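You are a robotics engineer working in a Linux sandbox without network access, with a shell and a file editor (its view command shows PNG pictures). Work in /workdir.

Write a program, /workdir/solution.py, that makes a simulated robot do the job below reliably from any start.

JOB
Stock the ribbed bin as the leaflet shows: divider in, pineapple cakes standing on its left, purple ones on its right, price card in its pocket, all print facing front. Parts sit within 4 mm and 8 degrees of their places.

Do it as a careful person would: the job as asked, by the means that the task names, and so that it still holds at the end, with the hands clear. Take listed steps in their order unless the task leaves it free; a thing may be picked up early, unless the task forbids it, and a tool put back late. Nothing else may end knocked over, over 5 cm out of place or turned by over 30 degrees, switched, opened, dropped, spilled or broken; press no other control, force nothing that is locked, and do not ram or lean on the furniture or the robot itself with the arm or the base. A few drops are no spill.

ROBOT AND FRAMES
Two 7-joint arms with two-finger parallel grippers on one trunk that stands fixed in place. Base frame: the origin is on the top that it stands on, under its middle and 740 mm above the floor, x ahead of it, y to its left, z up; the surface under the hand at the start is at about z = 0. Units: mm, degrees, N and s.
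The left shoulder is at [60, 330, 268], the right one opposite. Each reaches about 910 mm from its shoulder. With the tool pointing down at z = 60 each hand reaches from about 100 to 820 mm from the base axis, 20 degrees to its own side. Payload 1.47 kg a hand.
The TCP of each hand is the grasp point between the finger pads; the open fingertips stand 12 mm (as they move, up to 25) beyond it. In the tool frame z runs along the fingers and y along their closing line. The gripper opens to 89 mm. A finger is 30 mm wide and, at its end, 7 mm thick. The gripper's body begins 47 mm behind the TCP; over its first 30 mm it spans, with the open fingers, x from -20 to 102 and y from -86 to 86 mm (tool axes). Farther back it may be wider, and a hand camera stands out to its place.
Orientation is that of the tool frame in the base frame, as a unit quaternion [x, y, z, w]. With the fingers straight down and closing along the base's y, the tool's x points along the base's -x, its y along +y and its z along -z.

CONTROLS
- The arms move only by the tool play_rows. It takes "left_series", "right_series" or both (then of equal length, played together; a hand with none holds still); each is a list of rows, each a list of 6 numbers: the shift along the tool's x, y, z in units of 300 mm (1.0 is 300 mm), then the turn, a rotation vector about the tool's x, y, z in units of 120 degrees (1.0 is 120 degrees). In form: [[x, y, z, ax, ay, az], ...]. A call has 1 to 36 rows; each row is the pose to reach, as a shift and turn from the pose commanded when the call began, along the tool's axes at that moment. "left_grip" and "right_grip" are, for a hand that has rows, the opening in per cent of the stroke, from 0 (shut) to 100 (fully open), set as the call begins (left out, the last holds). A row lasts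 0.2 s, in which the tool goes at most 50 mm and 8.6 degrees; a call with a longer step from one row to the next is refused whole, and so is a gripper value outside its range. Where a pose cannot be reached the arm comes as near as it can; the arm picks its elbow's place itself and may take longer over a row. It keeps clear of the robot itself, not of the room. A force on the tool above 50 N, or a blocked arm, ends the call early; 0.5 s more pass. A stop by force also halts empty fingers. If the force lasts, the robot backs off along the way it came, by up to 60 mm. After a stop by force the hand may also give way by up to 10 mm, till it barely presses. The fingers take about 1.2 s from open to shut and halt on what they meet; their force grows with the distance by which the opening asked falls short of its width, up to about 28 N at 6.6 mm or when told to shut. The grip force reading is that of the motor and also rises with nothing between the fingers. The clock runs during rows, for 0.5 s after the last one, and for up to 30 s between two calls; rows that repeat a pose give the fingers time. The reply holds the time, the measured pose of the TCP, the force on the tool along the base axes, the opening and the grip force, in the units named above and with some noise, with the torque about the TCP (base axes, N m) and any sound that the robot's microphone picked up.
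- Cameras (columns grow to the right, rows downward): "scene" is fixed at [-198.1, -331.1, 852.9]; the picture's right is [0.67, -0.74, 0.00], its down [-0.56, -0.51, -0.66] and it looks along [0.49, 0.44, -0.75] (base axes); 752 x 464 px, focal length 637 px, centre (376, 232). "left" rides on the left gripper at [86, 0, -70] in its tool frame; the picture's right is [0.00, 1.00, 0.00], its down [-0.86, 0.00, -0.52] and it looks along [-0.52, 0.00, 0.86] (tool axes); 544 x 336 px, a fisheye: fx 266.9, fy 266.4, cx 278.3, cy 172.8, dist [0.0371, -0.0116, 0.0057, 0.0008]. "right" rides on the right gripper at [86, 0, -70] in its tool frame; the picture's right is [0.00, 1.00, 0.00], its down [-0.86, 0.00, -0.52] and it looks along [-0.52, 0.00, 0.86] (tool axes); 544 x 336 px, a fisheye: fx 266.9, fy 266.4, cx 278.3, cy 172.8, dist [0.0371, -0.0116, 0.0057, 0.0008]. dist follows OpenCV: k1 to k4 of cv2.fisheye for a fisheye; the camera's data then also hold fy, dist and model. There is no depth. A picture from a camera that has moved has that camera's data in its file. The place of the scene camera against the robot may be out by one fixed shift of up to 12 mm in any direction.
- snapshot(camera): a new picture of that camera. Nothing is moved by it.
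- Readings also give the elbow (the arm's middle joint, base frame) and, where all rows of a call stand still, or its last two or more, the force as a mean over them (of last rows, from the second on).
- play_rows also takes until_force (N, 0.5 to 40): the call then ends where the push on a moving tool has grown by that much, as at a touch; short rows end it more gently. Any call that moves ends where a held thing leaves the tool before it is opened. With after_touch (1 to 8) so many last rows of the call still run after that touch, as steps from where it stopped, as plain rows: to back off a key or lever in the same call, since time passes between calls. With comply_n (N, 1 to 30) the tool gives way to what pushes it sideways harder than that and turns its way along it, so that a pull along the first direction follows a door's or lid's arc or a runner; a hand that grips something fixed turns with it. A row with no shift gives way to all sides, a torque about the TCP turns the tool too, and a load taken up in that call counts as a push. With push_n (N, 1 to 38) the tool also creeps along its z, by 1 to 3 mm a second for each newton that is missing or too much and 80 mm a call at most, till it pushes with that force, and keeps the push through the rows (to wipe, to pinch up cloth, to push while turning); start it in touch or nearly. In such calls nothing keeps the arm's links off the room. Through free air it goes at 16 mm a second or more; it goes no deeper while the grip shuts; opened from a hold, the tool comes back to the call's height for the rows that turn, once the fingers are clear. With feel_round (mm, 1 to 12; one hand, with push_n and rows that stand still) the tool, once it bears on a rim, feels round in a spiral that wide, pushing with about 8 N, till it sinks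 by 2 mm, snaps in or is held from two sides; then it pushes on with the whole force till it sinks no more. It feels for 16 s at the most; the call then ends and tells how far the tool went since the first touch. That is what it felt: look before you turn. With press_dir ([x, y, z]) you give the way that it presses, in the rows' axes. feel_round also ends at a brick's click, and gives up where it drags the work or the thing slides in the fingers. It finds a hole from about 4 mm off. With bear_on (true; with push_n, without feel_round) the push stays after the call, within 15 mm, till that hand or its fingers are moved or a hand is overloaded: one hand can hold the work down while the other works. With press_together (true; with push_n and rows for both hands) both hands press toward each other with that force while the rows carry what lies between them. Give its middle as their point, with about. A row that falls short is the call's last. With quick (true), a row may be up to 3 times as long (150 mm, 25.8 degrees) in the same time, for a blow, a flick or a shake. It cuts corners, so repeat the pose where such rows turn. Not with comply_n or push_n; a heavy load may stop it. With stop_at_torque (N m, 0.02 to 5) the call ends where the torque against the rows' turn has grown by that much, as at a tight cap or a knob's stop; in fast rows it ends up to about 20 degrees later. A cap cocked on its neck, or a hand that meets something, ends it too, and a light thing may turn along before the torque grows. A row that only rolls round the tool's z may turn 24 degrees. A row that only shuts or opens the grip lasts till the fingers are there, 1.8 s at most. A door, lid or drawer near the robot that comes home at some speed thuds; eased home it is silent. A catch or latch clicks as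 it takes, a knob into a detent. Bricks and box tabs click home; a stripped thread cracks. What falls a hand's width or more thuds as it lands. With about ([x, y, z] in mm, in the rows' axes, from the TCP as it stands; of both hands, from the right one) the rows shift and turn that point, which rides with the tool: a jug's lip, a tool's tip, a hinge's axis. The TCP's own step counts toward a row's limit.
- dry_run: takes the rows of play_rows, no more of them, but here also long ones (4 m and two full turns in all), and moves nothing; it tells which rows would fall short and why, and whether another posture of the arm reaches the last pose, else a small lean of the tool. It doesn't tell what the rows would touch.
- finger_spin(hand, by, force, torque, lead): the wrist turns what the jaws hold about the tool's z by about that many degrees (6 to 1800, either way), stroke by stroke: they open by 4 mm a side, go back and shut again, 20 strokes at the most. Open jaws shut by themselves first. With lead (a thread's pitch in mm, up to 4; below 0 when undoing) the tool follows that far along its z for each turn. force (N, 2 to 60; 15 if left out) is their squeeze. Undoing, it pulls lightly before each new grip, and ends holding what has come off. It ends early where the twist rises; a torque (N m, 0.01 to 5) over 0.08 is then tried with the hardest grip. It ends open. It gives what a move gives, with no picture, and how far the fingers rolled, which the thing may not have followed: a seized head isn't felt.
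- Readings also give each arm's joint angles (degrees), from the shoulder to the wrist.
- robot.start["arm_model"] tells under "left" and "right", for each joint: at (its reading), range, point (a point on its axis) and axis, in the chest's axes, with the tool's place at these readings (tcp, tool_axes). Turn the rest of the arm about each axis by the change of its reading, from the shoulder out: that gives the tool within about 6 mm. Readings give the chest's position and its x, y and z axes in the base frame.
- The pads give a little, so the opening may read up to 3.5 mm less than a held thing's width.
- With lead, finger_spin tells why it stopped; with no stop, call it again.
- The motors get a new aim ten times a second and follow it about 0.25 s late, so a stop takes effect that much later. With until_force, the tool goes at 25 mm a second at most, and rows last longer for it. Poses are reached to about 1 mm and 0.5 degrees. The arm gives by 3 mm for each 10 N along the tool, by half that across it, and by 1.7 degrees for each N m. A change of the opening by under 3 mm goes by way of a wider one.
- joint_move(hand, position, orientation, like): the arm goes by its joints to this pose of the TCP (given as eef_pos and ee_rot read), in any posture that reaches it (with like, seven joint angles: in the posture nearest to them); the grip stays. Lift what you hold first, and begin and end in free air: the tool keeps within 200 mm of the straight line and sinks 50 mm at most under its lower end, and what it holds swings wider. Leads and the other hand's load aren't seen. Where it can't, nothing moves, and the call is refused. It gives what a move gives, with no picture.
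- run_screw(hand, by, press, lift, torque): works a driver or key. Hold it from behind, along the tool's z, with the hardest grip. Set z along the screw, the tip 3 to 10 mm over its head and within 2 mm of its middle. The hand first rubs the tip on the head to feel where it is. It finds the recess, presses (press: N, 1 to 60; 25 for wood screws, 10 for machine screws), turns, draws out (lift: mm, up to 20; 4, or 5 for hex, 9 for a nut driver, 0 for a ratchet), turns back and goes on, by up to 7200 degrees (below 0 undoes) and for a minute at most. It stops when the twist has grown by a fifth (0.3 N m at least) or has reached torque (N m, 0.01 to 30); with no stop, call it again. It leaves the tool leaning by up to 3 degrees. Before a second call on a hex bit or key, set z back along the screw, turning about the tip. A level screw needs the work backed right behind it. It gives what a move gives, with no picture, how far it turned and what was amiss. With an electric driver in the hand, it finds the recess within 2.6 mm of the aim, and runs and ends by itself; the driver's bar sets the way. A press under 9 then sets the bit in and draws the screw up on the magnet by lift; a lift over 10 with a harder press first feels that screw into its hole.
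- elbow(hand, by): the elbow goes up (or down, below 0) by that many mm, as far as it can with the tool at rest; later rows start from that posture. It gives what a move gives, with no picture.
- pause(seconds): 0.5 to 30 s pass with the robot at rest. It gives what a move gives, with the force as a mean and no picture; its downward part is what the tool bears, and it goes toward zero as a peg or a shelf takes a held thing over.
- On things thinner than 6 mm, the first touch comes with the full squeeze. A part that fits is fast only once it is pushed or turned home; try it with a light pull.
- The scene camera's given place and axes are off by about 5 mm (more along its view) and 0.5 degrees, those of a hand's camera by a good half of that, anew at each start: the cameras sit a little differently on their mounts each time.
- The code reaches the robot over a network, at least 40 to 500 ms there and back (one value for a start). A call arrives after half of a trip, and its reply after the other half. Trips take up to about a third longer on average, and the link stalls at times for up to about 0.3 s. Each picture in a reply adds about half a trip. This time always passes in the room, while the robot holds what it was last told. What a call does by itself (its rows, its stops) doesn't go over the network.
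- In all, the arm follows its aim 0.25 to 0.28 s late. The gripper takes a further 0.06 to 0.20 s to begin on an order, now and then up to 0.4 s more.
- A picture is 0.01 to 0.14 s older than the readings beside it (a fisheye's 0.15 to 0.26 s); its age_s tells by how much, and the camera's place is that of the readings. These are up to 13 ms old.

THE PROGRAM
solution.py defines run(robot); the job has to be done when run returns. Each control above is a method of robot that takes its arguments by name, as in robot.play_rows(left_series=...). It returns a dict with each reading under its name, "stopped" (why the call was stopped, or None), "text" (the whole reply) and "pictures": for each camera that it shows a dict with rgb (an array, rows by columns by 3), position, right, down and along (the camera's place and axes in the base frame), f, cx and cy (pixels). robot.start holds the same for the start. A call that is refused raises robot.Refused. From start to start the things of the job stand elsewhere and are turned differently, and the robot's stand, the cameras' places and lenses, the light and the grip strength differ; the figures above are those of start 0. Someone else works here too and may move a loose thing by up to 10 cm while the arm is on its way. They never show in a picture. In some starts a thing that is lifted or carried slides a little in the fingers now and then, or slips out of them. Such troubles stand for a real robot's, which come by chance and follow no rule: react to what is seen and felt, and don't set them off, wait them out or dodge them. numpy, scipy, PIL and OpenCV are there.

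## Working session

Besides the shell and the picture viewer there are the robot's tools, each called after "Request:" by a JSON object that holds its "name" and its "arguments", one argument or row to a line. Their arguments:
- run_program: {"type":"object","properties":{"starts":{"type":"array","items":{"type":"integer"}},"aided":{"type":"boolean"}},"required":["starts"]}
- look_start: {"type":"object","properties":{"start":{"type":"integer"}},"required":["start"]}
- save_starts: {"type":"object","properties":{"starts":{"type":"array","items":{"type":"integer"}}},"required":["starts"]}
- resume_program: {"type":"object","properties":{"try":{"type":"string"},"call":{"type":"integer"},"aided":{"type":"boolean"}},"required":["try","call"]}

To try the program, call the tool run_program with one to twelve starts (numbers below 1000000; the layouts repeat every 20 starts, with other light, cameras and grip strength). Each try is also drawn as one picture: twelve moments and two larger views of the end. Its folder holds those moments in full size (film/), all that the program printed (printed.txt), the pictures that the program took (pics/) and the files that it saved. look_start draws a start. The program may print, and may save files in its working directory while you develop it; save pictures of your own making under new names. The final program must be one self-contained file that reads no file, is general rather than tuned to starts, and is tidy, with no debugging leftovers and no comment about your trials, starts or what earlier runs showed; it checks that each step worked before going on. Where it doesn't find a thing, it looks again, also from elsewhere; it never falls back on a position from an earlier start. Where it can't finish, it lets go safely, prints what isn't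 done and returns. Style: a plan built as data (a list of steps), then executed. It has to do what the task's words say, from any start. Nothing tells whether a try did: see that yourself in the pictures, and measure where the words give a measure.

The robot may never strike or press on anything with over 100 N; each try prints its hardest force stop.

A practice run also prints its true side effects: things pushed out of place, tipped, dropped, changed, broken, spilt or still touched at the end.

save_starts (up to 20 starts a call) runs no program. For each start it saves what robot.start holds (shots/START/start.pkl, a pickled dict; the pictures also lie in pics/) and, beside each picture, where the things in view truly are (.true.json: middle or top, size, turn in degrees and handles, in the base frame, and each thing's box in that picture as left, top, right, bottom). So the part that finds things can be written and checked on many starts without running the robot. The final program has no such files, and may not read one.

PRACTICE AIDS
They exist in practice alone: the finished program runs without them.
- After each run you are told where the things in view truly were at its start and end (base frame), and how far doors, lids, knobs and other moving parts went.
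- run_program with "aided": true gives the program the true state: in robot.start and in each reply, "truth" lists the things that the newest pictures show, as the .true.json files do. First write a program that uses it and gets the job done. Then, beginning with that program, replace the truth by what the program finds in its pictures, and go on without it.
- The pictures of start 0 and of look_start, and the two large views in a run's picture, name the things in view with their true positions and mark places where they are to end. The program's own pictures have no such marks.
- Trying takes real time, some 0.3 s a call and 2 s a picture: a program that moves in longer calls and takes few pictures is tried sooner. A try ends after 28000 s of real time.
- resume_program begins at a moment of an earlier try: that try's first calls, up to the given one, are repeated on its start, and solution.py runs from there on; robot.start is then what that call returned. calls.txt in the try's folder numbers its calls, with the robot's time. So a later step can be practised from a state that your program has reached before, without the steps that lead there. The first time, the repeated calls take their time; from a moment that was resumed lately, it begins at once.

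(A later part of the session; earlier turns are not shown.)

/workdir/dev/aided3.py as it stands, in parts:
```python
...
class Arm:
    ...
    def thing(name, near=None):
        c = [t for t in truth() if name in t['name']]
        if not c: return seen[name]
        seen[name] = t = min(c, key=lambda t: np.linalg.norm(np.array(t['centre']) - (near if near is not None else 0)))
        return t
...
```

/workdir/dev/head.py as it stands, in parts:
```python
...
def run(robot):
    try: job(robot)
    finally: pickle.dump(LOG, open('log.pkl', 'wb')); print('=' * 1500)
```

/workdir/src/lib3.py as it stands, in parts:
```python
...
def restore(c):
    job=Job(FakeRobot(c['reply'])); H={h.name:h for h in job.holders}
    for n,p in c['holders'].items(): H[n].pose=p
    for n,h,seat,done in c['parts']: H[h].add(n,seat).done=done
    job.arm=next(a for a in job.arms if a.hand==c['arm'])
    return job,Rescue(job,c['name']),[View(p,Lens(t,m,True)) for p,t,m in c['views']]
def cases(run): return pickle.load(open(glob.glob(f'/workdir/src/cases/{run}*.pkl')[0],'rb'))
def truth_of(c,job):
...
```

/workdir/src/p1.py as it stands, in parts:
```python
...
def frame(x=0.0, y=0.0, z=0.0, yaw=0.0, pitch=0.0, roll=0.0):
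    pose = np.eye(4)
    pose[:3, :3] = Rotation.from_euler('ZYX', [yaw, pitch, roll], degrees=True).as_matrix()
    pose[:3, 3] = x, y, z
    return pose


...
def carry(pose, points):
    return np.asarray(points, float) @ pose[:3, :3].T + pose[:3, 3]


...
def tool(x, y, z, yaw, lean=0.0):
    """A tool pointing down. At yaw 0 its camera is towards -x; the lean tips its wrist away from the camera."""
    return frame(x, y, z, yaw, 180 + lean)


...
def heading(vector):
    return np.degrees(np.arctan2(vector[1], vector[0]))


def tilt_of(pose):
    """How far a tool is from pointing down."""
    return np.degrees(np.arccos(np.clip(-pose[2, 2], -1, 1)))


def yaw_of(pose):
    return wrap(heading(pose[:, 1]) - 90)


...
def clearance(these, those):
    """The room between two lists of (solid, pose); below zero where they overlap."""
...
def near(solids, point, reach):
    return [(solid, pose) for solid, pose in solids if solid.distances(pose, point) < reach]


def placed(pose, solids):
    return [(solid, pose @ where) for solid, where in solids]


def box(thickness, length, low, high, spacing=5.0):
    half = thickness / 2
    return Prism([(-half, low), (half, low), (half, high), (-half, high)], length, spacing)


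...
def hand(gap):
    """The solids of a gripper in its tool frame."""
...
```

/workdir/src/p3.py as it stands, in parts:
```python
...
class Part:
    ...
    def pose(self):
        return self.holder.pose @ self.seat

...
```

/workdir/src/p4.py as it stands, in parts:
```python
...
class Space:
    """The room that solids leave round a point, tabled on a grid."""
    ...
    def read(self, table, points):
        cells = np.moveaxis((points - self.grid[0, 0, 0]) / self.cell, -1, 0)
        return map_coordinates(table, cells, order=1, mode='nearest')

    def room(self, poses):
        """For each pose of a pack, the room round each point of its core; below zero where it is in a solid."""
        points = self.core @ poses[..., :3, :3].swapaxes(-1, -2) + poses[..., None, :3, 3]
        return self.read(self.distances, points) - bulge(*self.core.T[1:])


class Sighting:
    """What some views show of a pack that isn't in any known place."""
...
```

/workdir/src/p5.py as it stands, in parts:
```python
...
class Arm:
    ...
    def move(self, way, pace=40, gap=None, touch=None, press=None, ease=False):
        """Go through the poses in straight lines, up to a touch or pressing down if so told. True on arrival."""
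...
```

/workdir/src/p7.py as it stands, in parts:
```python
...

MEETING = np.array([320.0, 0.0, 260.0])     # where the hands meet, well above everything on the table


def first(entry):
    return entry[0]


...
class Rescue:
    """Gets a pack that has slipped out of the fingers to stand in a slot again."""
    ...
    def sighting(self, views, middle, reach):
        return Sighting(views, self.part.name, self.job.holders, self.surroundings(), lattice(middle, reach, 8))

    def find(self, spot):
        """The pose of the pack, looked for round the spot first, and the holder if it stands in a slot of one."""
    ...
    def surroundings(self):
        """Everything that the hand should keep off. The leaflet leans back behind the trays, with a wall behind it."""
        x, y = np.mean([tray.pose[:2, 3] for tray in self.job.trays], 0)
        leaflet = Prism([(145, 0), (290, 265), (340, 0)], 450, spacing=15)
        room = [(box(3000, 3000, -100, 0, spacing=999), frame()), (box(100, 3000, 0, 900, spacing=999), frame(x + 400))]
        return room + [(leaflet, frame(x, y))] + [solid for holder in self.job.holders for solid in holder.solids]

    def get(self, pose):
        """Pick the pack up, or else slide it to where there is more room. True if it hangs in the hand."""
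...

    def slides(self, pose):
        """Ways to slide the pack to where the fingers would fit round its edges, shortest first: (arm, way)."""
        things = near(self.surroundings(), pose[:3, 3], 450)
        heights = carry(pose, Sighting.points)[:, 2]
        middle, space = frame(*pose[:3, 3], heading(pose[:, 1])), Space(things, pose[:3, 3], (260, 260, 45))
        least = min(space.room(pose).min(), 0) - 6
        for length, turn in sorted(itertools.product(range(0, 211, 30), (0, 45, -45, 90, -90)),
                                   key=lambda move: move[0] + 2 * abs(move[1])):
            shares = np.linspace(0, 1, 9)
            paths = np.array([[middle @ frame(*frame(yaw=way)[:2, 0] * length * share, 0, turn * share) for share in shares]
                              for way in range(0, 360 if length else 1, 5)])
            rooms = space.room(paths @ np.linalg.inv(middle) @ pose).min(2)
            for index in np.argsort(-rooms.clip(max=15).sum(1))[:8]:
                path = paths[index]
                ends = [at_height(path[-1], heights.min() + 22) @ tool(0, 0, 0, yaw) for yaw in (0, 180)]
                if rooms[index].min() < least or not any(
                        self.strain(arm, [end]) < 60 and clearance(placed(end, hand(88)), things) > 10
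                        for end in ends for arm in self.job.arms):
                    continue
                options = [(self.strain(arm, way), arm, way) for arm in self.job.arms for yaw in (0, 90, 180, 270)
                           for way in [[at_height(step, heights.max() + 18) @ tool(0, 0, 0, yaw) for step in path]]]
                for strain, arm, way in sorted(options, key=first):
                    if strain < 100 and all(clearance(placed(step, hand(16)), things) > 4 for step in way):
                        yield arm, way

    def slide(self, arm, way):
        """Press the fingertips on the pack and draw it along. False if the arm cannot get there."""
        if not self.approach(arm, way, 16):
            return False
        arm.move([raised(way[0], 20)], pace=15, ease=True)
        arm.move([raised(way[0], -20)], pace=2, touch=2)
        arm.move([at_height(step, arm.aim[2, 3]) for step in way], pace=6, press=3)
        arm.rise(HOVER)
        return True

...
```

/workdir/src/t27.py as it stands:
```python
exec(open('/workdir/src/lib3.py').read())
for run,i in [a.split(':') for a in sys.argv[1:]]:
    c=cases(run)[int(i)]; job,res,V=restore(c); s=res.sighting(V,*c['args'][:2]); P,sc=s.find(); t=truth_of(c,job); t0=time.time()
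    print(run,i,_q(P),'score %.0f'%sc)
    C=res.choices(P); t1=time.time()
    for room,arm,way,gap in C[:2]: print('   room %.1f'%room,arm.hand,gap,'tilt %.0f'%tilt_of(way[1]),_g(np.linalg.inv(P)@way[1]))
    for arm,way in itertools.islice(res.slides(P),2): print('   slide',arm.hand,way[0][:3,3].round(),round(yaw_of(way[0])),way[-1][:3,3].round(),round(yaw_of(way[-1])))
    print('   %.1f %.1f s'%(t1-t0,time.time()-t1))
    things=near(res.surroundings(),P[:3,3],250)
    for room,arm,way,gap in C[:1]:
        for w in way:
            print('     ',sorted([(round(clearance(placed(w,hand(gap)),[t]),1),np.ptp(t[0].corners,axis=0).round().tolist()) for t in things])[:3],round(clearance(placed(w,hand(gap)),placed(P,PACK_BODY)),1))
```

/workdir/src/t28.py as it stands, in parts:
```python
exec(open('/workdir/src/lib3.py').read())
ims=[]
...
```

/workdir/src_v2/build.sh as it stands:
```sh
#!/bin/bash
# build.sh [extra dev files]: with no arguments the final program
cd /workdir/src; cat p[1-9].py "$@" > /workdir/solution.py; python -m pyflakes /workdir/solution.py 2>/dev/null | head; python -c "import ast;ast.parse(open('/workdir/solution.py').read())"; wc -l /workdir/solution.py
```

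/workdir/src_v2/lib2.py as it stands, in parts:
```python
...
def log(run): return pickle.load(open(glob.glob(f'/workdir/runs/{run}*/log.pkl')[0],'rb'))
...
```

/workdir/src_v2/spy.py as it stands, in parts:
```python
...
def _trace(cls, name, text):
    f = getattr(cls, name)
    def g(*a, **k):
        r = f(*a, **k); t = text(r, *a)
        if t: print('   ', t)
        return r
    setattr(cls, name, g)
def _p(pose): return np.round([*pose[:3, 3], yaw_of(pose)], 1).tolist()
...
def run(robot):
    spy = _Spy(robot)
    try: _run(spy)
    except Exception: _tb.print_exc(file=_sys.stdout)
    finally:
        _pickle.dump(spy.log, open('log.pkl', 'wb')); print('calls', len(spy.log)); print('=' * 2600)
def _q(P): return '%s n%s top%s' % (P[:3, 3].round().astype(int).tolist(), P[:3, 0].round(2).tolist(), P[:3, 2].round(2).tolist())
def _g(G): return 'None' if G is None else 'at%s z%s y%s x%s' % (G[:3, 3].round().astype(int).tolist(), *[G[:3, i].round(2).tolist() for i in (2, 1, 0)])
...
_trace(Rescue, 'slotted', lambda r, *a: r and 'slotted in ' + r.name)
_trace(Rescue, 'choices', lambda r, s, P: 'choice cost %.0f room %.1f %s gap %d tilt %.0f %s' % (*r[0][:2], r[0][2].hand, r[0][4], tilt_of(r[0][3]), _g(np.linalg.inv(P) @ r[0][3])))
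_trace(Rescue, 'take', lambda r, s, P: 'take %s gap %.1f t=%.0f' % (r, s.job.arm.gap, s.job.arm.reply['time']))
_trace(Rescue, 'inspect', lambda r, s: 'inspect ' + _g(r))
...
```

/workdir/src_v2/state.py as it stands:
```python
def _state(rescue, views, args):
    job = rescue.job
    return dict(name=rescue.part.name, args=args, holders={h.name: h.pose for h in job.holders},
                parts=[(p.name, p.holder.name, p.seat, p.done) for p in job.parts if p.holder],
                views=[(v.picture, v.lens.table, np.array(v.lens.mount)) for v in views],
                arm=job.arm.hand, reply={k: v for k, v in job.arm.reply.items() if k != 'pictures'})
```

View /workdir/v/a.png

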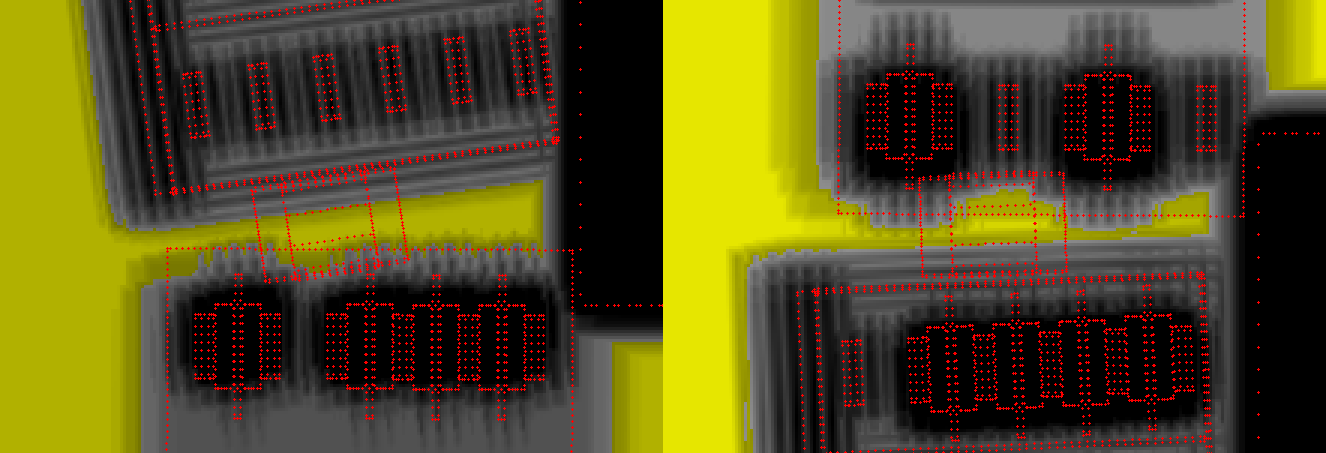

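```bash
cd /workdir/src; sed -i 's/ends = \[at_height(path\[-1\], heights.min() + 22)/ends = [at_height(path[-1], max(heights.min(), 0) + 22)/; s/clearance(placed(end, hand(88)), things) > 10/clearance(placed(end, hand(88)), things) > 8/' p7.py; python t27.py 021_start410:0 021_start412:0 | grep -v float
```

```text
021_start410 0 [258, -66, 21] n[0.08, -0.54, -0.84] top[0.13, -0.83, 0.55] score 3206
   room -2.3 right 38 tilt 29 at[-6, -7, 27] z[0.5, 0.22, -0.84] y[0.87, -0.13, 0.48] x[-0.0, 0.97, 0.26]
   room -2.3 right 38 tilt 29 at[-6, -7, 27] z[0.5, 0.22, -0.84] y[-0.87, 0.13, -0.48] x[-0.0, -0.97, -0.26]
   slide right [258. -66.  63.] -81 [110. -89.  63.] -81
   slide right [258. -66.  63.] 99 [110. -89.  63.] 99
   10.9 3.7 s
021_start412 0 [303, 254, 25] n[0.02, -0.47, 0.88] top[-0.03, 0.88, 0.47] score 2278
   room -5.1 left 38 tilt 32 at[6, 0, 28] z[-0.5, -0.0, -0.87] y[0.87, 0.0, -0.5] x[-0.0, 1.0, -0.0]
   room -5.2 left 56 tilt 34 at[6, 10, 38] z[-0.5, -0.22, -0.84] y[0.87, -0.13, -0.48] x[-0.0, 0.97, -0.26]
   9.8 3.4 s
```

```bash
cd /workdir/src; python - <<'E'
s=open('p7.py').read()
a=s.index('    def slides('); b=s.index('    def slide(self')
s=s[:a]+'''    def fitting(self, ways, gap, things):
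        """Those ways that an arm can follow with room to spare, the easiest first: (arm, way)."""
        options = [(self.strain(arm, way), arm, way) for arm in self.job.arms for way in ways]
        for strain, arm, way in sorted(options, key=first):
            if strain < 100 and all(clearance(placed(step, hand(gap)), things) > 4 for step in way):
                yield arm, way

    def slides(self, pose):
        """Ways to slide the pack to where the fingers would fit round its edges, the shortest first: (arm, way)."""
        things, heights = near(self.surroundings(), pose[:3, 3], 450), carry(pose, Sighting.points)[:, 2]
        middle, space = frame(*pose[:3, 3], heading(pose[:, 1])), Space(things, pose[:3, 3], (260, 260, 45))
        least = min(space.room(pose).min(), 0) - 6
        presses = [tool(0, 0, heights.max() - 7 - pose[2, 3], yaw) @ frame(pitch=pitch, roll=roll) @ frame(z=-25)
                   for yaw in range(0, 360, 90) for pitch, roll in ((0, 0), (25, 0), (-25, 0), (0, 25), (0, -25))]
        takes = [tool(0, 0, max(heights.min(), 0) + 22 - pose[2, 3], yaw, lean) @ frame(x=x)
                 for yaw in (0, 180) for lean, x in ((0, 0), (20, 0), (-20, 0))]
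        for length, turn in sorted(itertools.product(range(0, 211, 30), (0, 45, -45, 90, -90)),
                                   key=lambda move: move[0] + 2 * abs(move[1])):
            paths = np.array([[middle @ frame(*frame(yaw=angle)[:2, 0] * length * share, 0, turn * share)
                               for share in np.linspace(0, 1, 9)] for angle in range(0, 360 if length else 1, 4)])
            rooms = space.room(paths @ np.linalg.inv(middle) @ pose).min(2)
            for index in np.argsort(-rooms.clip(max=15).sum(1))[:8]:
                path = paths[index]
                if rooms[index].min() > least and any(self.fitting([[path[-1] @ take] for take in takes], 88, things)):
                    yield from self.fitting([path @ press for press in presses], 16, things)

'''+s[b:]
open('p7.py','w').write(s)
E
sed -i "s/way\[-1\]\[:3,3\].round(),round(yaw_of(way\[-1\])))/way[-1][:3,3].round(),round(yaw_of(way[-1])),round(tilt_of(way[0])))/" t27.py; python t27.py 021_start410:0 021_start412:0 | grep -v float
```

```text
021_start410 0 [258, -66, 21] n[0.08, -0.54, -0.84] top[0.13, -0.83, 0.55] score 3206
   room -2.3 right 38 tilt 29 at[-6, -7, 27] z[0.5, 0.22, -0.84] y[0.87, -0.13, 0.48] x[-0.0, 0.97, 0.26]
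   room -2.3 right 38 tilt 29 at[-6, -7, 27] z[0.5, 0.22, -0.84] y[-0.87, 0.13, -0.48] x[-0.0, -0.97, -0.26]
   slide right [258. -66.  63.] -81 [109. -79.  63.] -81 0
   slide right [258. -66.  63.] 99 [109. -79.  63.] 99 0
   11.2 8.5 s
021_start412 0 [303, 254, 25] n[0.02, -0.47, 0.88] top[-0.03, 0.88, 0.47] score 2278
   room -5.1 left 38 tilt 32 at[6, 0, 28] z[-0.5, -0.0, -0.87] y[0.87, 0.0, -0.5] x[-0.0, 1.0, -0.0]
   room -5.2 left 56 tilt 34 at[6, 10, 38] z[-0.5, -0.22, -0.84] y[0.87, -0.13, -0.48] x[-0.0, 0.97, -0.26]
   9.9 5.0 s
```

```bash
cd /workdir/src; python - <<'E'
s=open('p7.py').read()
a=s.index('    def slides('); b=s.index('    def slide(self')
s=s[:a]+'''    def slides(self, pose):
        """Ways to slide the pack to where the fingers fit round its edges, or else into the open: (arm, way)."""
        things, heights = near(self.surroundings(), pose[:3, 3], 450), carry(pose, Sighting.points)[:, 2]
        space = Space([thing for thing in things if thing[0] is not TABLE], pose[:3, 3], (260, 260, 45))
        middle, room = frame(*pose[:2, 3], 0, heading(pose[:, 1])), min(space.room(pose).min(), 0)
        presses = [tool(0, 0, heights.max() - 7, yaw) @ frame(pitch=pitch, roll=roll) @ frame(z=-25)
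                   for yaw in range(0, 360, 90) for pitch, roll in ((0, 0), (25, 0), (-25, 0), (0, 25), (0, -25))]
        takes = [tool(0, 0, max(heights.min(), 0) + 22, yaw) for yaw in (0, 180)]
        moves = sorted(itertools.product(range(0, 211, 30), (0, 45, -45, 90, -90)), key=lambda move: move[0] + 2 * abs(move[1]))
        opening = []
        for length, turn in moves:
            paths = np.array([[middle @ frame(*frame(yaw=angle)[:2, 0] * length * share, 0, turn * share)
                               for share in np.linspace(0, 1, 9)] for angle in range(0, 360 if length else 1, 4)])
            rooms = space.room(paths @ np.linalg.inv(middle) @ pose).min(2)
            for index in [index for index in np.argsort(-rooms.clip(max=15).sum(1)) if rooms[index].min() > room - 6][::3]:
                ways = [paths[index] @ press for press in presses]
                if any(self.fitting([[paths[index, -1] @ take] for take in takes], 88, things)):
                    yield from self.fitting(ways, 16, things)
                elif rooms[index, -1] > rooms[index, 0] + 8:
                    opening += ways
        yield from self.fitting(opening, 16, things)

'''+s[b:]
s=s.replace("room = [(box(3000, 3000, -100, 0, spacing=999), frame()), ","room = [(TABLE, frame()), ")
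s=s.replace('''

def first(entry)''','''TABLE = box(3000, 3000, -100, 0, spacing=999)


def first(entry)''',1).replace("on the table\nTABLE","on the table\nTABLE")
open('p7.py','w').write(s)
E
sed -n 1,12p p7.py; python t27.py 021_start410:0 021_start412:0 | grep -v float
```

```text
# ---------------------------------------------------------------- standing a fallen pack up again

MEETING = np.array([320.0, 0.0, 260.0])     # where the hands meet, well above everything on the table
TABLE = box(3000, 3000, -100, 0, spacing=999)


def first(entry):
    return entry[0]


021_start410 0 [258, -66, 21] n[0.08, -0.54, -0.84] top[0.13, -0.83, 0.55] score 3206
   room -2.3 right 38 tilt 29 at[-6, -7, 27] z[0.5, 0.22, -0.84] y[0.87, -0.13, 0.48] x[-0.0, 0.97, 0.26]
   room -2.3 right 38 tilt 29 at[-6, -7, 27] z[0.5, 0.22, -0.84] y[-0.87, 0.13, -0.48] x[-0.0, -0.97, -0.26]
   slide right [258. -66.  63.] -81 [109. -79.  63.] -81 0
   slide right [258. -66.  63.] 99 [109. -79.  63.] 99 0
   10.3 2.6 s
021_start412 0 [303, 254, 25] n[0.02, -0.47, 0.88] top[-0.03, 0.88, 0.47] score 2278
   room -5.1 left 38 tilt 32 at[6, 0, 28] z[-0.5, -0.0, -0.87] y[0.87, 0.0, -0.5] x[-0.0, 1.0, -0.0]
   room -5.2 left 56 tilt 34 at[6, 10, 38] z[-0.5, -0.22, -0.84] y[0.87, -0.13, -0.48] x[-0.0, 0.97, -0.26]
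   9.5 3.8 s
```

```bash
cd /workdir/src; cat > t29.py <<'E'
exec(open('/workdir/src/lib3.py').read())
c=cases('021_start412')[0]; job,res,V=restore(c); s=res.sighting(V,*c['args'][:2]); pose,sc=s.find()
things=near(res.surroundings(),pose[:3,3],450); space=Space([t for t in things if t[0] is not TABLE],pose[:3,3],(260,260,45))
print(space.room(pose).min(), job.bin.pose[:3,3], yaw_of(job.bin.pose))
for a in range(176,192,2):
    P=np.array([frame(*frame(yaw=a)[:2,0]*d)@pose for d in range(0,211,15)]); print(a,space.room(P).min(1).round().astype(int))
h=carry(pose,Sighting.points)[:,2].max()
for x in (300,200,150,120):
  for yaw in (0,90,180,270):
    o=[]
    for pitch,roll in ((0,0),(25,0),(-25,0),(0,25),(0,-25)):
        T=frame(x,254-(303-x)*.05)@tool(0,0,h-7,yaw)@frame(pitch=pitch,roll=roll)@frame(z=-25)
        o.append((round(res.strain(job.arms[1],[T])),round(clearance(placed(T,hand(16)),things))))
    print(x,yaw,o)
E
python t29.py
```

```text
0.906557647858822 [322.24697157 105.72213477   0.        ] 2.493092230658874
176 [ 1 -1 -6 -9 -8 -8 -6 -2 -3 -1  5 15 25 28 33]
178 [ 1 -1 -6 -8 -8 -7 -6  0  0  1  6 16 20 23 32]
180 [ 1 -1 -5 -7 -7 -6 -3  1  1  3  8 11 13 18 32]
182 [ 1  0 -4 -5 -5 -4 -2  1  1  3  4  7  9 17 32]
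184 [ 1  0 -4 -4 -3 -3 -2 -1 -1 -1  0  1  4 17 32]
186 [ 1  1 -4 -4 -2 -3 -4 -3 -4 -5 -5 -3  2 17 32]
188 [ 1  0 -4 -3 -4 -4 -4 -5 -6 -8 -9 -4  1 16 31]
190 [  1   0  -3  -4  -5  -4  -6  -8 -10 -11 -10  -7   1  15  30]
300 0 [(65, -9), (79, -11), (1338, -12), (81, 16), (52, -5)]
300 90 [(13, 13), (20, 6), (21, -8), (1300, 9), (21, 3)]
300 180 [(13, -9), (1300, -12), (21, -11), (21, -5), (20, 16)]
300 270 [(13, 13), (39, -8), (20, 6), (21, 3), (1312, 9)]
200 0 [(1119, -9), (69, -11), (3651, -2), (2570, 12), (32, -5)]
200 90 [(794, 12), (1326, 5), (16, -9), (3119, 15), (16, 7)]
200 180 [(794, -9), (3119, -2), (16, -11), (16, -5), (1326, 12)]
200 270 [(804, 12), (51, -9), (1326, 5), (16, 7), (3172, 15)]
150 0 [(2460, 12), (339, -9), (3285, 17), (4369, 21), (19, 7)]
150 90 [(1960, 12), (2782, 17), (14, -9), (3024, 20), (14, 7)]
150 180 [(1960, 12), (3024, 17), (14, -9), (14, 7), (2782, 21)]
150 270 [(2239, 12), (224, -9), (2791, 17), (16, 7), (4381, 20)]
120 0 [(2713, 36), (498, 7), (2592, 31), (4765, 33), (13, 24)]
120 90 [(2520, 13), (3633, 32), (13, 8), (2592, 33), (13, 7)]
120 180 [(2520, 22), (2605, 31), (13, 7), (13, 13), (3626, 26)]
120 270 [(3701, 13), (1048, 8), (4439, 32), (107, 7), (4780, 33)]
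```

```bash
cd /workdir/src; sed -i 's/hand(gap)), things) > 4 for step in way)/hand(gap)), things) > 2 for step in way)/' p7.py; python t27.py 021_start410:0 021_start412:0 | grep slide; cat state.py >> spy.py; cat >> spy.py <<'E'
_cases, _sighting = [], Rescue.sighting
def _keep(rescue, views, *args):
    c = _state(rescue, views, args); log = rescue.job.arm.robot.log
    c['truth'] = next((e[3]['truth'] for e in log[::-1] if e[3].get('truth')), None); c['call'] = len(log) - 1
    _cases.append(c); _pickle.dump(_cases, open('cases.pkl', 'wb')); return _sighting(rescue, views, *args)
Rescue.sighting = _keep
_trace(Rescue, 'take', lambda r, s, arm, way, gap: r and 'take %s %s tilt %.0f gap %d -> gap %.1f t=%.0f' % (arm.hand, _p(way[1]), tilt_of(way[1]), gap, arm.gap, arm.reply['time']))
_trace(Rescue, 'slide', lambda r, s, arm, way: r and 'slide %s %s -> %s tilt %.0f' % (arm.hand, _p(way[0]), _p(way[-1]), tilt_of(way[0])))
_trace(Rescue, 'choices', lambda r, s, P: 'choices rooms %s' % [round(float(c[0]), 1) for c in r] + (' ' + _g(np.linalg.inv(P) @ r[0][2][1]) if r else ''))
E
python - <<'E'
s=open('/workdir/src/spy.py').read().split('\n')
s=[l for l in s if not l.startswith("_trace(Rescue, 'choices', lambda r, s, P: 'choice cost") and not l.startswith("_trace(Rescue, 'take', lambda r, s, P:")]
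s='\n'.join(s).replace("print('=' * 2600)","print('=' * 1500)")
open('/workdir/src/spy.py','w').write(s)
s=open('/workdir/src/lib3.py').read()
s=s.replace("glob.glob(f'/workdir/src/cases/{run}*.pkl')[0]","(glob.glob(f'/workdir/src/cases/{run}*.pkl')+glob.glob(f'/workdir/runs/{run}*/cases.pkl'))[0]")
open('/workdir/src/lib3.py','w').write(s)
E
./build.sh drop.py spy.py
```

```text
   slide right [258. -66.  63.] -81 [109. -79.  63.] -81 0
   slide right [248. -68.  61.] -81 [ 98. -80.  61.] -81 25
1614 /workdir/solution.py
```

```bash
cd /workdir/src; cat >> t29.py <<'E'
print('---')
middle=frame(*pose[:2,3],0,heading(pose[:,1])); print(yaw_of(middle))
for L_ in (180,210):
  path=np.array([frame(*frame(yaw=184)[:2,0]*L_*s)@middle for s in np.linspace(0,1,9)])
  for yaw in (0,90,180,270):
    for pitch,roll in ((25,0),(-25,0),(0,25),(0,-25)):
        W=path@tool(0,0,h-7,yaw)@frame(pitch=pitch,roll=roll)@frame(z=-25)
        if res.strain(job.arms[1],W)<500: print(L_,yaw,pitch,roll,round(res.strain(job.arms[1],W)),[round(clearance(placed(T,hand(16)),things)) for T in W])
E
python t29.py | sed -n '/---/,$p'
```

```text
---
2.1427231595481544
180 0 25 0 312 [-11, -12, -11, -11, -10, -10, -10, -7, 2]
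180 0 0 -25 51 [-5, -6, -4, -4, -4, -5, -3, 10, 25]
180 90 -25 0 21 [-7, -8, -8, -9, -9, -10, -10, -11, 4]
180 90 0 -25 21 [1, 9, 10, 9, 8, 8, 7, 7, 6]
180 180 -25 0 21 [-11, -12, -11, -11, -10, -10, -10, -7, 2]
180 180 0 25 21 [-5, -6, -4, -4, -4, -5, -3, 10, 14]
180 270 0 25 121 [1, 10, 10, 9, 8, 8, 7, 7, 6]
210 0 0 -25 51 [-5, -8, -4, -4, -4, -3, 10, 25, 32]
210 90 -25 0 21 [-7, -8, -8, -9, -10, -10, -11, 7, 28]
210 90 0 -25 456 [1, 10, 9, 9, 8, 7, 7, 6, 6]
210 180 -25 0 456 [-11, -12, -12, -11, -10, -10, -7, 6, 12]
210 180 0 25 21 [-5, -8, -4, -4, -4, -3, 10, 14, 14]
```

```bash
cd /workdir/src; sed -i 's/hand(gap)), things) > 2 for step in way)/hand(gap)), things) > 0.5 for step in way)/; s/range(0, 211, 30), (0, 45/range(0, 211, 15), (0, 45/' p7.py; python t27.py 021_start410:0 021_start412:0 | grep -v float; ./build.sh drop.py spy.py
```

```text
021_start410 0 [258, -66, 21] n[0.08, -0.54, -0.84] top[0.13, -0.83, 0.55] score 3206
   room -2.3 right 38 tilt 29 at[-6, -7, 27] z[0.5, 0.22, -0.84] y[0.87, -0.13, 0.48] x[-0.0, 0.97, 0.26]
   room -2.3 right 38 tilt 29 at[-6, -7, 27] z[0.5, 0.22, -0.84] y[-0.87, 0.13, -0.48] x[-0.0, -0.97, -0.26]
   slide right [258. -66.  63.] -81 [124. -78.  63.] -81 0
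   slide left [258. -66.  63.] 99 [124. -78.  63.] 99 0
   10.3 4.0 s
021_start412 0 [303, 254, 25] n[0.02, -0.47, 0.88] top[-0.03, 0.88, 0.47] score 2278
   room -5.1 left 38 tilt 32 at[6, 0, 28] z[-0.5, -0.0, -0.87] y[0.87, 0.0, -0.5] x[-0.0, 1.0, -0.0]
   room -5.2 left 56 tilt 34 at[6, 10, 38] z[-0.5, -0.22, -0.84] y[0.87, -0.13, -0.48] x[-0.0, 0.97, -0.26]
   slide left [314. 254.  62.] 92 [134. 247.  62.] 92 25
   9.2 6.8 s
1614 /workdir/solution.py
```

Request:
{"name": "run_program", "arguments": {
  "starts": [410,411,412,413],
  "aided": true
}}

```text
start 410: the program ran to its end; ended at 1202 s after 616 calls; force stops 0; side effects: none; picture: runs/022_start410/film.png
truly, at the start (base frame, mm): ribbed cake bin middle [262.0, 82.0, 53.0], turned -82.0 degrees; bin divider middle [273.0, 459.0, 52.0], turned -88.0 degrees; sleeved price card middle [285.0, -245.0, 37.0], turned -180.0 degrees; purple yam cake pack middle [189.0, 355.0, 45.0], turned -88.0 degrees; pineapple cake pack middle [233.0, 357.0, 45.0], turned -88.0 degrees; pineapple cake pack middle [277.0, 358.0, 45.0], turned 92.0 degrees; purple yam cake pack middle [321.0, 360.0, 45.0], turned -88.0 degrees; pineapple cake pack middle [365.0, 362.0, 45.0], turned -88.0 degrees; purple yam cake pack middle [197.0, -145.0, 45.0], turned 90.0 degrees; pineapple cake pack middle [241.0, -145.0, 45.0], turned -90.0 degrees; purple yam cake pack middle [285.0, -145.0, 45.0], turned -90.0 degrees; pineapple cake pack middle [329.0, -145.0, 45.0], turned -90.0 degrees; purple yam cake pack middle [373.0, -145.0, 45.0], turned -90.0 degrees; cake display leaflet middle [530.0, 79.0, 133.0], turned -91.0 degrees; blue cake tray middle [285.0, -180.0, 23.0], turned -90.0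 degrees; brown cake tray middle [276.0, 393.0, 23.0], turned -88.0 degrees
truly, at the end (base frame, mm): ribbed cake bin middle [279.0, 83.0, 53.0], turned -81.0 degrees; bin divider middle [284.0, 84.0, 48.0], turned -81.0 degrees; sleeved price card middle [285.0, -245.0, 37.0], turned -180.0 degrees; purple yam cake pack middle [188.0, 355.0, 45.0], turned -88.0 degrees; pineapple cake pack middle [237.0, 129.0, 41.0], turned -81.0 degrees; pineapple cake pack middle [280.0, 136.0, 41.0], turned -81.0 degrees; purple yam cake pack middle [261.0, 241.0, 15.0], turned -155.0 degrees; pineapple cake pack middle [191.0, 124.0, 41.0], turned -81.0 degrees; purple yam cake pack middle [382.0, 45.0, 41.0], turned -81.0 degrees; pineapple cake pack middle [367.0, 153.0, 41.0], turned -81.0 degrees; purple yam cake pack middle [286.0, -145.0, 45.0], turned -90.0 degrees; pineapple cake pack middle [324.0, 143.0, 41.0], turned -81.0 degrees; purple yam cake pack middle [374.0, -145.0, 45.0], turned -90.0 degrees; brown cake tray middle [276.0, 393.0, 23.0], turned -88.0 degrees; blue cake tray middle [285.0, -180.0, 23.0], turned -90.0 degrees
, -5.0] at[11, 26, 0] z[-1.0, -0.0, -0.0] y[0.0, 0.0, -1.0] x[-0.0, 1.0, 0.0]
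    slide left [263.7, 239.7, 44.1, 113.9] -> [252.3, 249.3, 44.1, 158.9] tilt 0
    sight 4 views [263, 240, 11] n[-0.01, 0.03, 1.0] top[-0.42, 0.91, -0.03] score 2400
    choices rooms [-4.7, -4.7, -4.7, -5.0, -4.7, -5.0] at[11, 26, 0] z[-1.0, -0.0, -0.0] y[0.0, 0.0, -1.0] x[-0.0, 1.0, 0.0]
    slide left [262.5, 240.3, 43.7, 114.7] -> [251.6, 250.6, 43.7, 159.7] tilt 0
    sight 4 views [262, 240, 12] n[0.01, -0.02, 1.0] top[-0.42, 0.91, 0.02] score 2421
    choices rooms [-3.8, -3.8, -3.8, -3.8, -5.8, -5.8] at[10, 30, 0] z[-0.94, -0.34, -0.0] y[0.0, 0.0, -1.0] x[-0.34, 0.94, 0.0]
    slide left [261.7, 239.8, 44.3, 114.7] -> [251.5, 250.8, 44.3, 159.7] tilt 0
Stopped: the fallen purple cake cannot be stood up. Not done: purple cake in slot 4 from the front; purple cake in slot 3 from the front; purple cake in slot 2 from the front; purple cake in slot 1 from the front; price card in its pocket
calls 617
=======================================================================================================================================================================================================================================================================================================================================================================================================================================================================================================================================================================================================================================================================================================================================================================================================================================================================================================================================================================================================================================================================================================================================================================================================================================================================================================================================================================================================================================================================================================================================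=====================

start 411: the program ran to its end; ended at 453 s after 250 calls; force stops 0; side effects: none; picture: runs/022_start411/film.png
truly, at the start (base frame, mm): ribbed cake bin middle [230.0, 38.0, 53.0], turned -76.0 degrees; bin divider middle [285.0, 376.0, 52.0], turned -90.0 degrees; sleeved price card middle [285.0, -295.0, 37.0], turned -180.0 degrees; purple yam cake pack middle [197.0, 275.0, 45.0], turned -90.0 degrees; pineapple cake pack middle [241.0, 275.0, 45.0], turned -90.0 degrees; pineapple cake pack middle [285.0, 275.0, 45.0], turned 90.0 degrees; purple yam cake pack middle [329.0, 275.0, 45.0], turned -90.0 degrees; pineapple cake pack middle [373.0, 275.0, 45.0], turned -90.0 degrees; purple yam cake pack middle [197.0, -195.0, 45.0], turned 90.0 degrees; pineapple cake pack middle [241.0, -195.0, 45.0], turned -90.0 degrees; purple yam cake pack middle [285.0, -195.0, 45.0], turned -90.0 degrees; pineapple cake pack middle [329.0, -195.0, 45.0], turned -90.0 degrees; purple yam cake pack middle [373.0, -195.0, 45.0], turned -90.0 degrees; cake display leaflet middle [526.0, 40.0, 133.0], turned -90.0 degrees; blue cake tray middle [285.0, -230.0, 23.0], turned -90.0 degrees; brown cake tray middle [285.0, 310.0, 23.0], turned -90.0 degrees
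truly, at the end (base frame, mm): ribbed cake bin middle [247.0, 44.0, 53.0], turned -80.0 degrees; bin divider middle [252.0, 45.0, 48.0], turned -80.0 degrees; sleeved price card middle [285.0, -295.0, 37.0], turned -180.0 degrees; purple yam cake pack middle [197.0, 275.0, 45.0], turned -90.0 degrees; pineapple cake pack middle [241.0, 275.0, 45.0], turned -90.0 degrees; pineapple cake pack middle [285.0, 275.0, 45.0], turned 90.0 degrees; purple yam cake pack middle [328.0, 275.0, 45.0], turned -90.0 degrees; pineapple cake pack middle [335.0, 120.0, 51.0], turned 10.0 degrees; purple yam cake pack middle [197.0, -195.0, 45.0], turned 90.0 degrees; pineapple cake pack middle [241.0, -195.0, 45.0], turned -90.0 degrees; purple yam cake pack middle [285.0, -195.0, 45.0], turned -90.0 degrees; pineapple cake pack middle [329.0, -195.0, 45.0], turned -90.0 degrees; purple yam cake pack middle [373.0, -195.0, 45.0], turned -90.0 degrees; blue cake tray middle [285.0, -230.0, 23.0], turned -90.0 degrees; brown cake tray middle [285.0, 310.0, 23.0], turned -90.0 degrees
 99.8] tilt 15 gap 56 -> gap 56.0 t=398
    LOST SIGHT of bin
    sight 4 views [325, 114, 68] n[-0.97, -0.18, 0.14] top[-0.19, 0.98, -0.08] score 1061
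    choices rooms [0.4, 0.4, -0.2, -1.1, -0.2, -1.1] at[8, 37, 0] z[-0.71, -0.71, 0.0] y[0.71, -0.71, 0.0] x[-0.0, -0.0, -1.0]
   #242 get.<genexpr>.g.take.grip.move t=439 at [320.9, 115.4, 110.1] STOP stopped in row 1 (left hand): the held thing left the tool; the comman []
    take left [321.1, 116.1, 106.6, 104.7] tilt 37 gap 56 -> gap 56.3 t=448
Stopped: the fallen pineapple cake cannot be stood up. Not done: pineapple cake in slot 5 from the front; pineapple cake in slot 4 from the front; pineapple cake in slot 3 from the front; pineapple cake in slot 2 from the front; pineapple cake in slot 1 from the front; purple cake in slot 5 from the front; purple cake in slot 4 from the front; purple cake in slot 3 from the front; purple cake in slot 2 from the front; purple cake in slot 1 from the front; price card in its pocket
calls 251
============================================================================================================================================================================================================================================================================================================================================================================================================================================================================================================================================================================================================================================================================================================================================================================================================================================================================================================================================================================================================================================================================================================================================================================================================================================================================================================================================================================================================================================================================================================================================================

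start 412: the program ran to its end; ended at 560 s after 284 calls; force stops 0; side effects: none; picture: runs/022_start412/film.png
truly, at the start (base frame, mm): ribbed cake bin middle [314.0, 105.0, 53.0], turned -87.0 degrees; bin divider middle [335.0, 426.0, 52.0], turned -90.0 degrees; sleeved price card middle [335.0, -245.0, 37.0], turned -180.0 degrees; purple yam cake pack middle [247.0, 325.0, 45.0], turned -90.0 degrees; pineapple cake pack middle [291.0, 325.0, 45.0], turned -90.0 degrees; pineapple cake pack middle [335.0, 325.0, 45.0], turned 90.0 degrees; purple yam cake pack middle [379.0, 325.0, 45.0], turned -90.0 degrees; pineapple cake pack middle [423.0, 325.0, 45.0], turned -90.0 degrees; purple yam cake pack middle [247.0, -145.0, 45.0], turned 90.0 degrees; pineapple cake pack middle [291.0, -145.0, 45.0], turned -90.0 degrees; purple yam cake pack middle [335.0, -145.0, 45.0], turned -90.0 degrees; pineapple cake pack middle [379.0, -145.0, 45.0], turned -90.0 degrees; purple yam cake pack middle [423.0, -145.0, 45.0], turned -90.0 degrees; cake display leaflet middle [576.0, 90.0, 133.0], turned -90.0 degrees; brown cake tray middle [335.0, 360.0, 23.0], turned -90.0 degrees; blue cake tray middle [335.0, -180.0, 23.0], turned -90.0 degrees
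truly, at the end (base frame, mm): ribbed cake bin middle [314.0, 105.0, 53.0], turned -87.0 degrees; bin divider middle [319.0, 105.0, 48.0], turned -87.0 degrees; sleeved price card middle [335.0, -245.0, 37.0], turned -180.0 degrees; purple yam cake pack middle [246.0, 325.0, 45.0], turned -90.0 degrees; pineapple cake pack middle [321.0, 159.0, 41.0], turned -87.0 degrees; pineapple cake pack middle [276.0, 158.0, 41.0], turned -87.0 degrees; purple yam cake pack middle [378.0, 325.0, 45.0], turned -90.0 degrees; pineapple cake pack middle [311.0, 265.0, 34.0], turned 147.0 degrees; purple yam cake pack middle [246.0, -145.0, 45.0], turned 90.0 degrees; pineapple cake pack middle [365.0, 161.0, 41.0], turned -87.0 degrees; purple yam cake pack middle [336.0, -145.0, 45.0], turned -90.0 degrees; pineapple cake pack middle [409.0, 164.0, 41.0], turned -87.0 degrees; purple yam cake pack middle [424.0, -145.0, 45.0], turned -90.0 degrees; brown cake tray middle [335.0, 360.0, 23.0], turned -90.0 degrees; blue cake tray middle [335.0, -180.0, 23.0], turned -90.0 degrees
] at[3, 12, -2] z[0.86, -0.31, -0.41] y[0.38, -0.14, 0.91] x[0.34, 0.94, -0.0]
    take left [300.1, 272.4, 28.5, -41.4] tilt 3 gap 88 -> gap 88.6 t=453
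    sight 4 views [311, 266, 28] n[-0.03, 0.55, -0.84] top[0.61, 0.67, 0.42] score 3056
    choices rooms [-2.2, -2.1, -4.8, -5.0, -5.2, -5.1] at[7, 10, -3] z[0.86, -0.31, -0.41] y[0.38, -0.14, 0.91] x[0.34, 0.94, -0.0]
    take left [300.3, 273.1, 24.1, -41.3] tilt 3 gap 88 -> gap 88.2 t=510
    sight 4 views [311, 266, 28] n[-0.02, 0.55, -0.84] top[0.61, 0.67, 0.43] score 3068
    choices rooms [-5.0, -4.9, -5.0, -5.0, -5.3, -5.0] at[-3, 21, 21] z[0.26, -0.68, -0.68] y[-0.97, -0.18, -0.18] x[-0.0, -0.71, 0.71]
Stopped: the fallen pineapple cake is out of reach. Not done: pineapple cake in slot 1 from the front; purple cake in slot 5 from the front; purple cake in slot 4 from the front; purple cake in slot 3 from the front; purple cake in slot 2 from the front; purple cake in slot 1 from the front; price card in its pocket
calls 285
============================================================================================================================================================================================================================================================================================================================================================================================================================================================================================================================================================================================================================================================================================================================================================================================================================================================================================================================================================================================================================================================================================================================================================================================================================================================================================================================================================================================================================================================================================================================================================

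start 413: the program ran to its end; ended at 1524 s after 784 calls; force stops 0; side effects: none; picture: runs/022_start413/film.png
truly, at the start (base frame, mm): ribbed cake bin middle [359.0, -42.0, 53.0], turned -86.0 degrees; bin divider middle [382.0, 318.0, 52.0], turned -92.0 degrees; sleeved price card middle [385.0, -345.0, 37.0], turned -180.0 degrees; purple yam cake pack middle [290.0, 220.0, 45.0], turned -92.0 degrees; pineapple cake pack middle [334.0, 218.0, 45.0], turned -92.0 degrees; pineapple cake pack middle [378.0, 217.0, 45.0], turned 88.0 degrees; purple yam cake pack middle [422.0, 215.0, 45.0], turned -92.0 degrees; pineapple cake pack middle [466.0, 213.0, 45.0], turned -92.0 degrees; purple yam cake pack middle [297.0, -245.0, 45.0], turned 90.0 degrees; pineapple cake pack middle [341.0, -245.0, 45.0], turned -90.0 degrees; purple yam cake pack middle [385.0, -245.0, 45.0], turned -90.0 degrees; pineapple cake pack middle [429.0, -245.0, 45.0], turned -90.0 degrees; purple yam cake pack middle [473.0, -245.0, 45.0], turned -90.0 degrees; blue cake tray middle [385.0, -280.0, 23.0], turned -90.0 degrees; brown cake tray middle [380.0, 252.0, 23.0], turned -92.0 degrees; cake display leaflet middle [626.0, -10.0, 133.0], turned -90.0 degrees
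truly, at the end (base frame, mm): ribbed cake bin middle [384.0, -42.0, 53.0], turned -84.0 degrees; bin divider middle [388.0, -42.0, 48.0], turned -84.0 degrees; sleeved price card middle [385.0, -345.0, 37.0], turned -180.0 degrees; purple yam cake pack middle [341.0, -245.0, 45.0], turned 90.0 degrees; pineapple cake pack middle [433.0, 16.0, 41.0], turned -84.0 degrees; pineapple cake pack middle [389.0, 12.0, 41.0], turned -84.0 degrees; purple yam cake pack middle [487.0, -86.0, 41.0], turned -84.0 degrees; pineapple cake pack middle [476.0, 21.0, 41.0], turned -84.0 degrees; purple yam cake pack middle [353.0, -99.0, 41.0], turned -84.0 degrees; pineapple cake pack middle [345.0, 8.0, 41.0], turned -84.0 degrees; purple yam cake pack middle [443.0, -91.0, 41.0], turned -84.0 degrees; pineapple cake pack middle [301.0, 5.0, 41.0], turned -84.0 degrees; purple yam cake pack middle [399.0, -95.0, 41.0], turned -84.0 degrees; blue cake tray middle [385.0, -280.0, 23.0], turned -90.0 degrees; brown cake tray middle [374.0, 254.0, 23.0], turned -91.0 degrees
SIGHT of bin
    sight 4 views [338, -90, 74] n[-0.89, -0.12, -0.43] top[0.43, 0.0, -0.9] score -92
    LOST SIGHT of blue tray
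    sight 4 views [427, -172, 96] n[-0.01, -0.67, -0.75] top[-0.4, 0.68, -0.61] score -128
    sight 4 views [117, -582, 167] n[-0.59, 0.18, 0.79] top[0.39, -0.79, 0.47] score 0
    sight 4 views [532, 4, 134] n[0.87, 0.45, 0.19] top[0.42, -0.89, 0.17] score 85
    sight 4 views [59, -5, 102] n[-0.71, 0.32, 0.63] top[-0.7, -0.32, -0.63] score -164
    sight 4 views [278, 185, 150] n[0.92, -0.39, -0.0] top[-0.34, -0.82, 0.45] score -58
    sight 4 views [52, 286, 158] n[0.42, 0.02, -0.91] top[0.58, -0.77, 0.26] score 0
    sight 4 views [238, 435, 147] n[0.45, 0.12, -0.88] top[0.78, -0.53, 0.33] score 0
    sight 4 views [31, 547, 132] n[0.21, -0.98, -0.01] top[-0.74, -0.16, 0.65] score -70
Stopped: the fallen purple cake is not to be seen. Not done: purple cake in slot 2 from the front; purple cake in slot 1 from the front; price card in its pocket
calls 785
============================================================================================================================================================================================================================================================================================================================================================================================================================================================================================================================================================================================================================================================================================================================================================================================================================================================================================================================================================================================================================================================================================================================================================================================================================================================================================================================================================================================================================================================================================================================================================
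```

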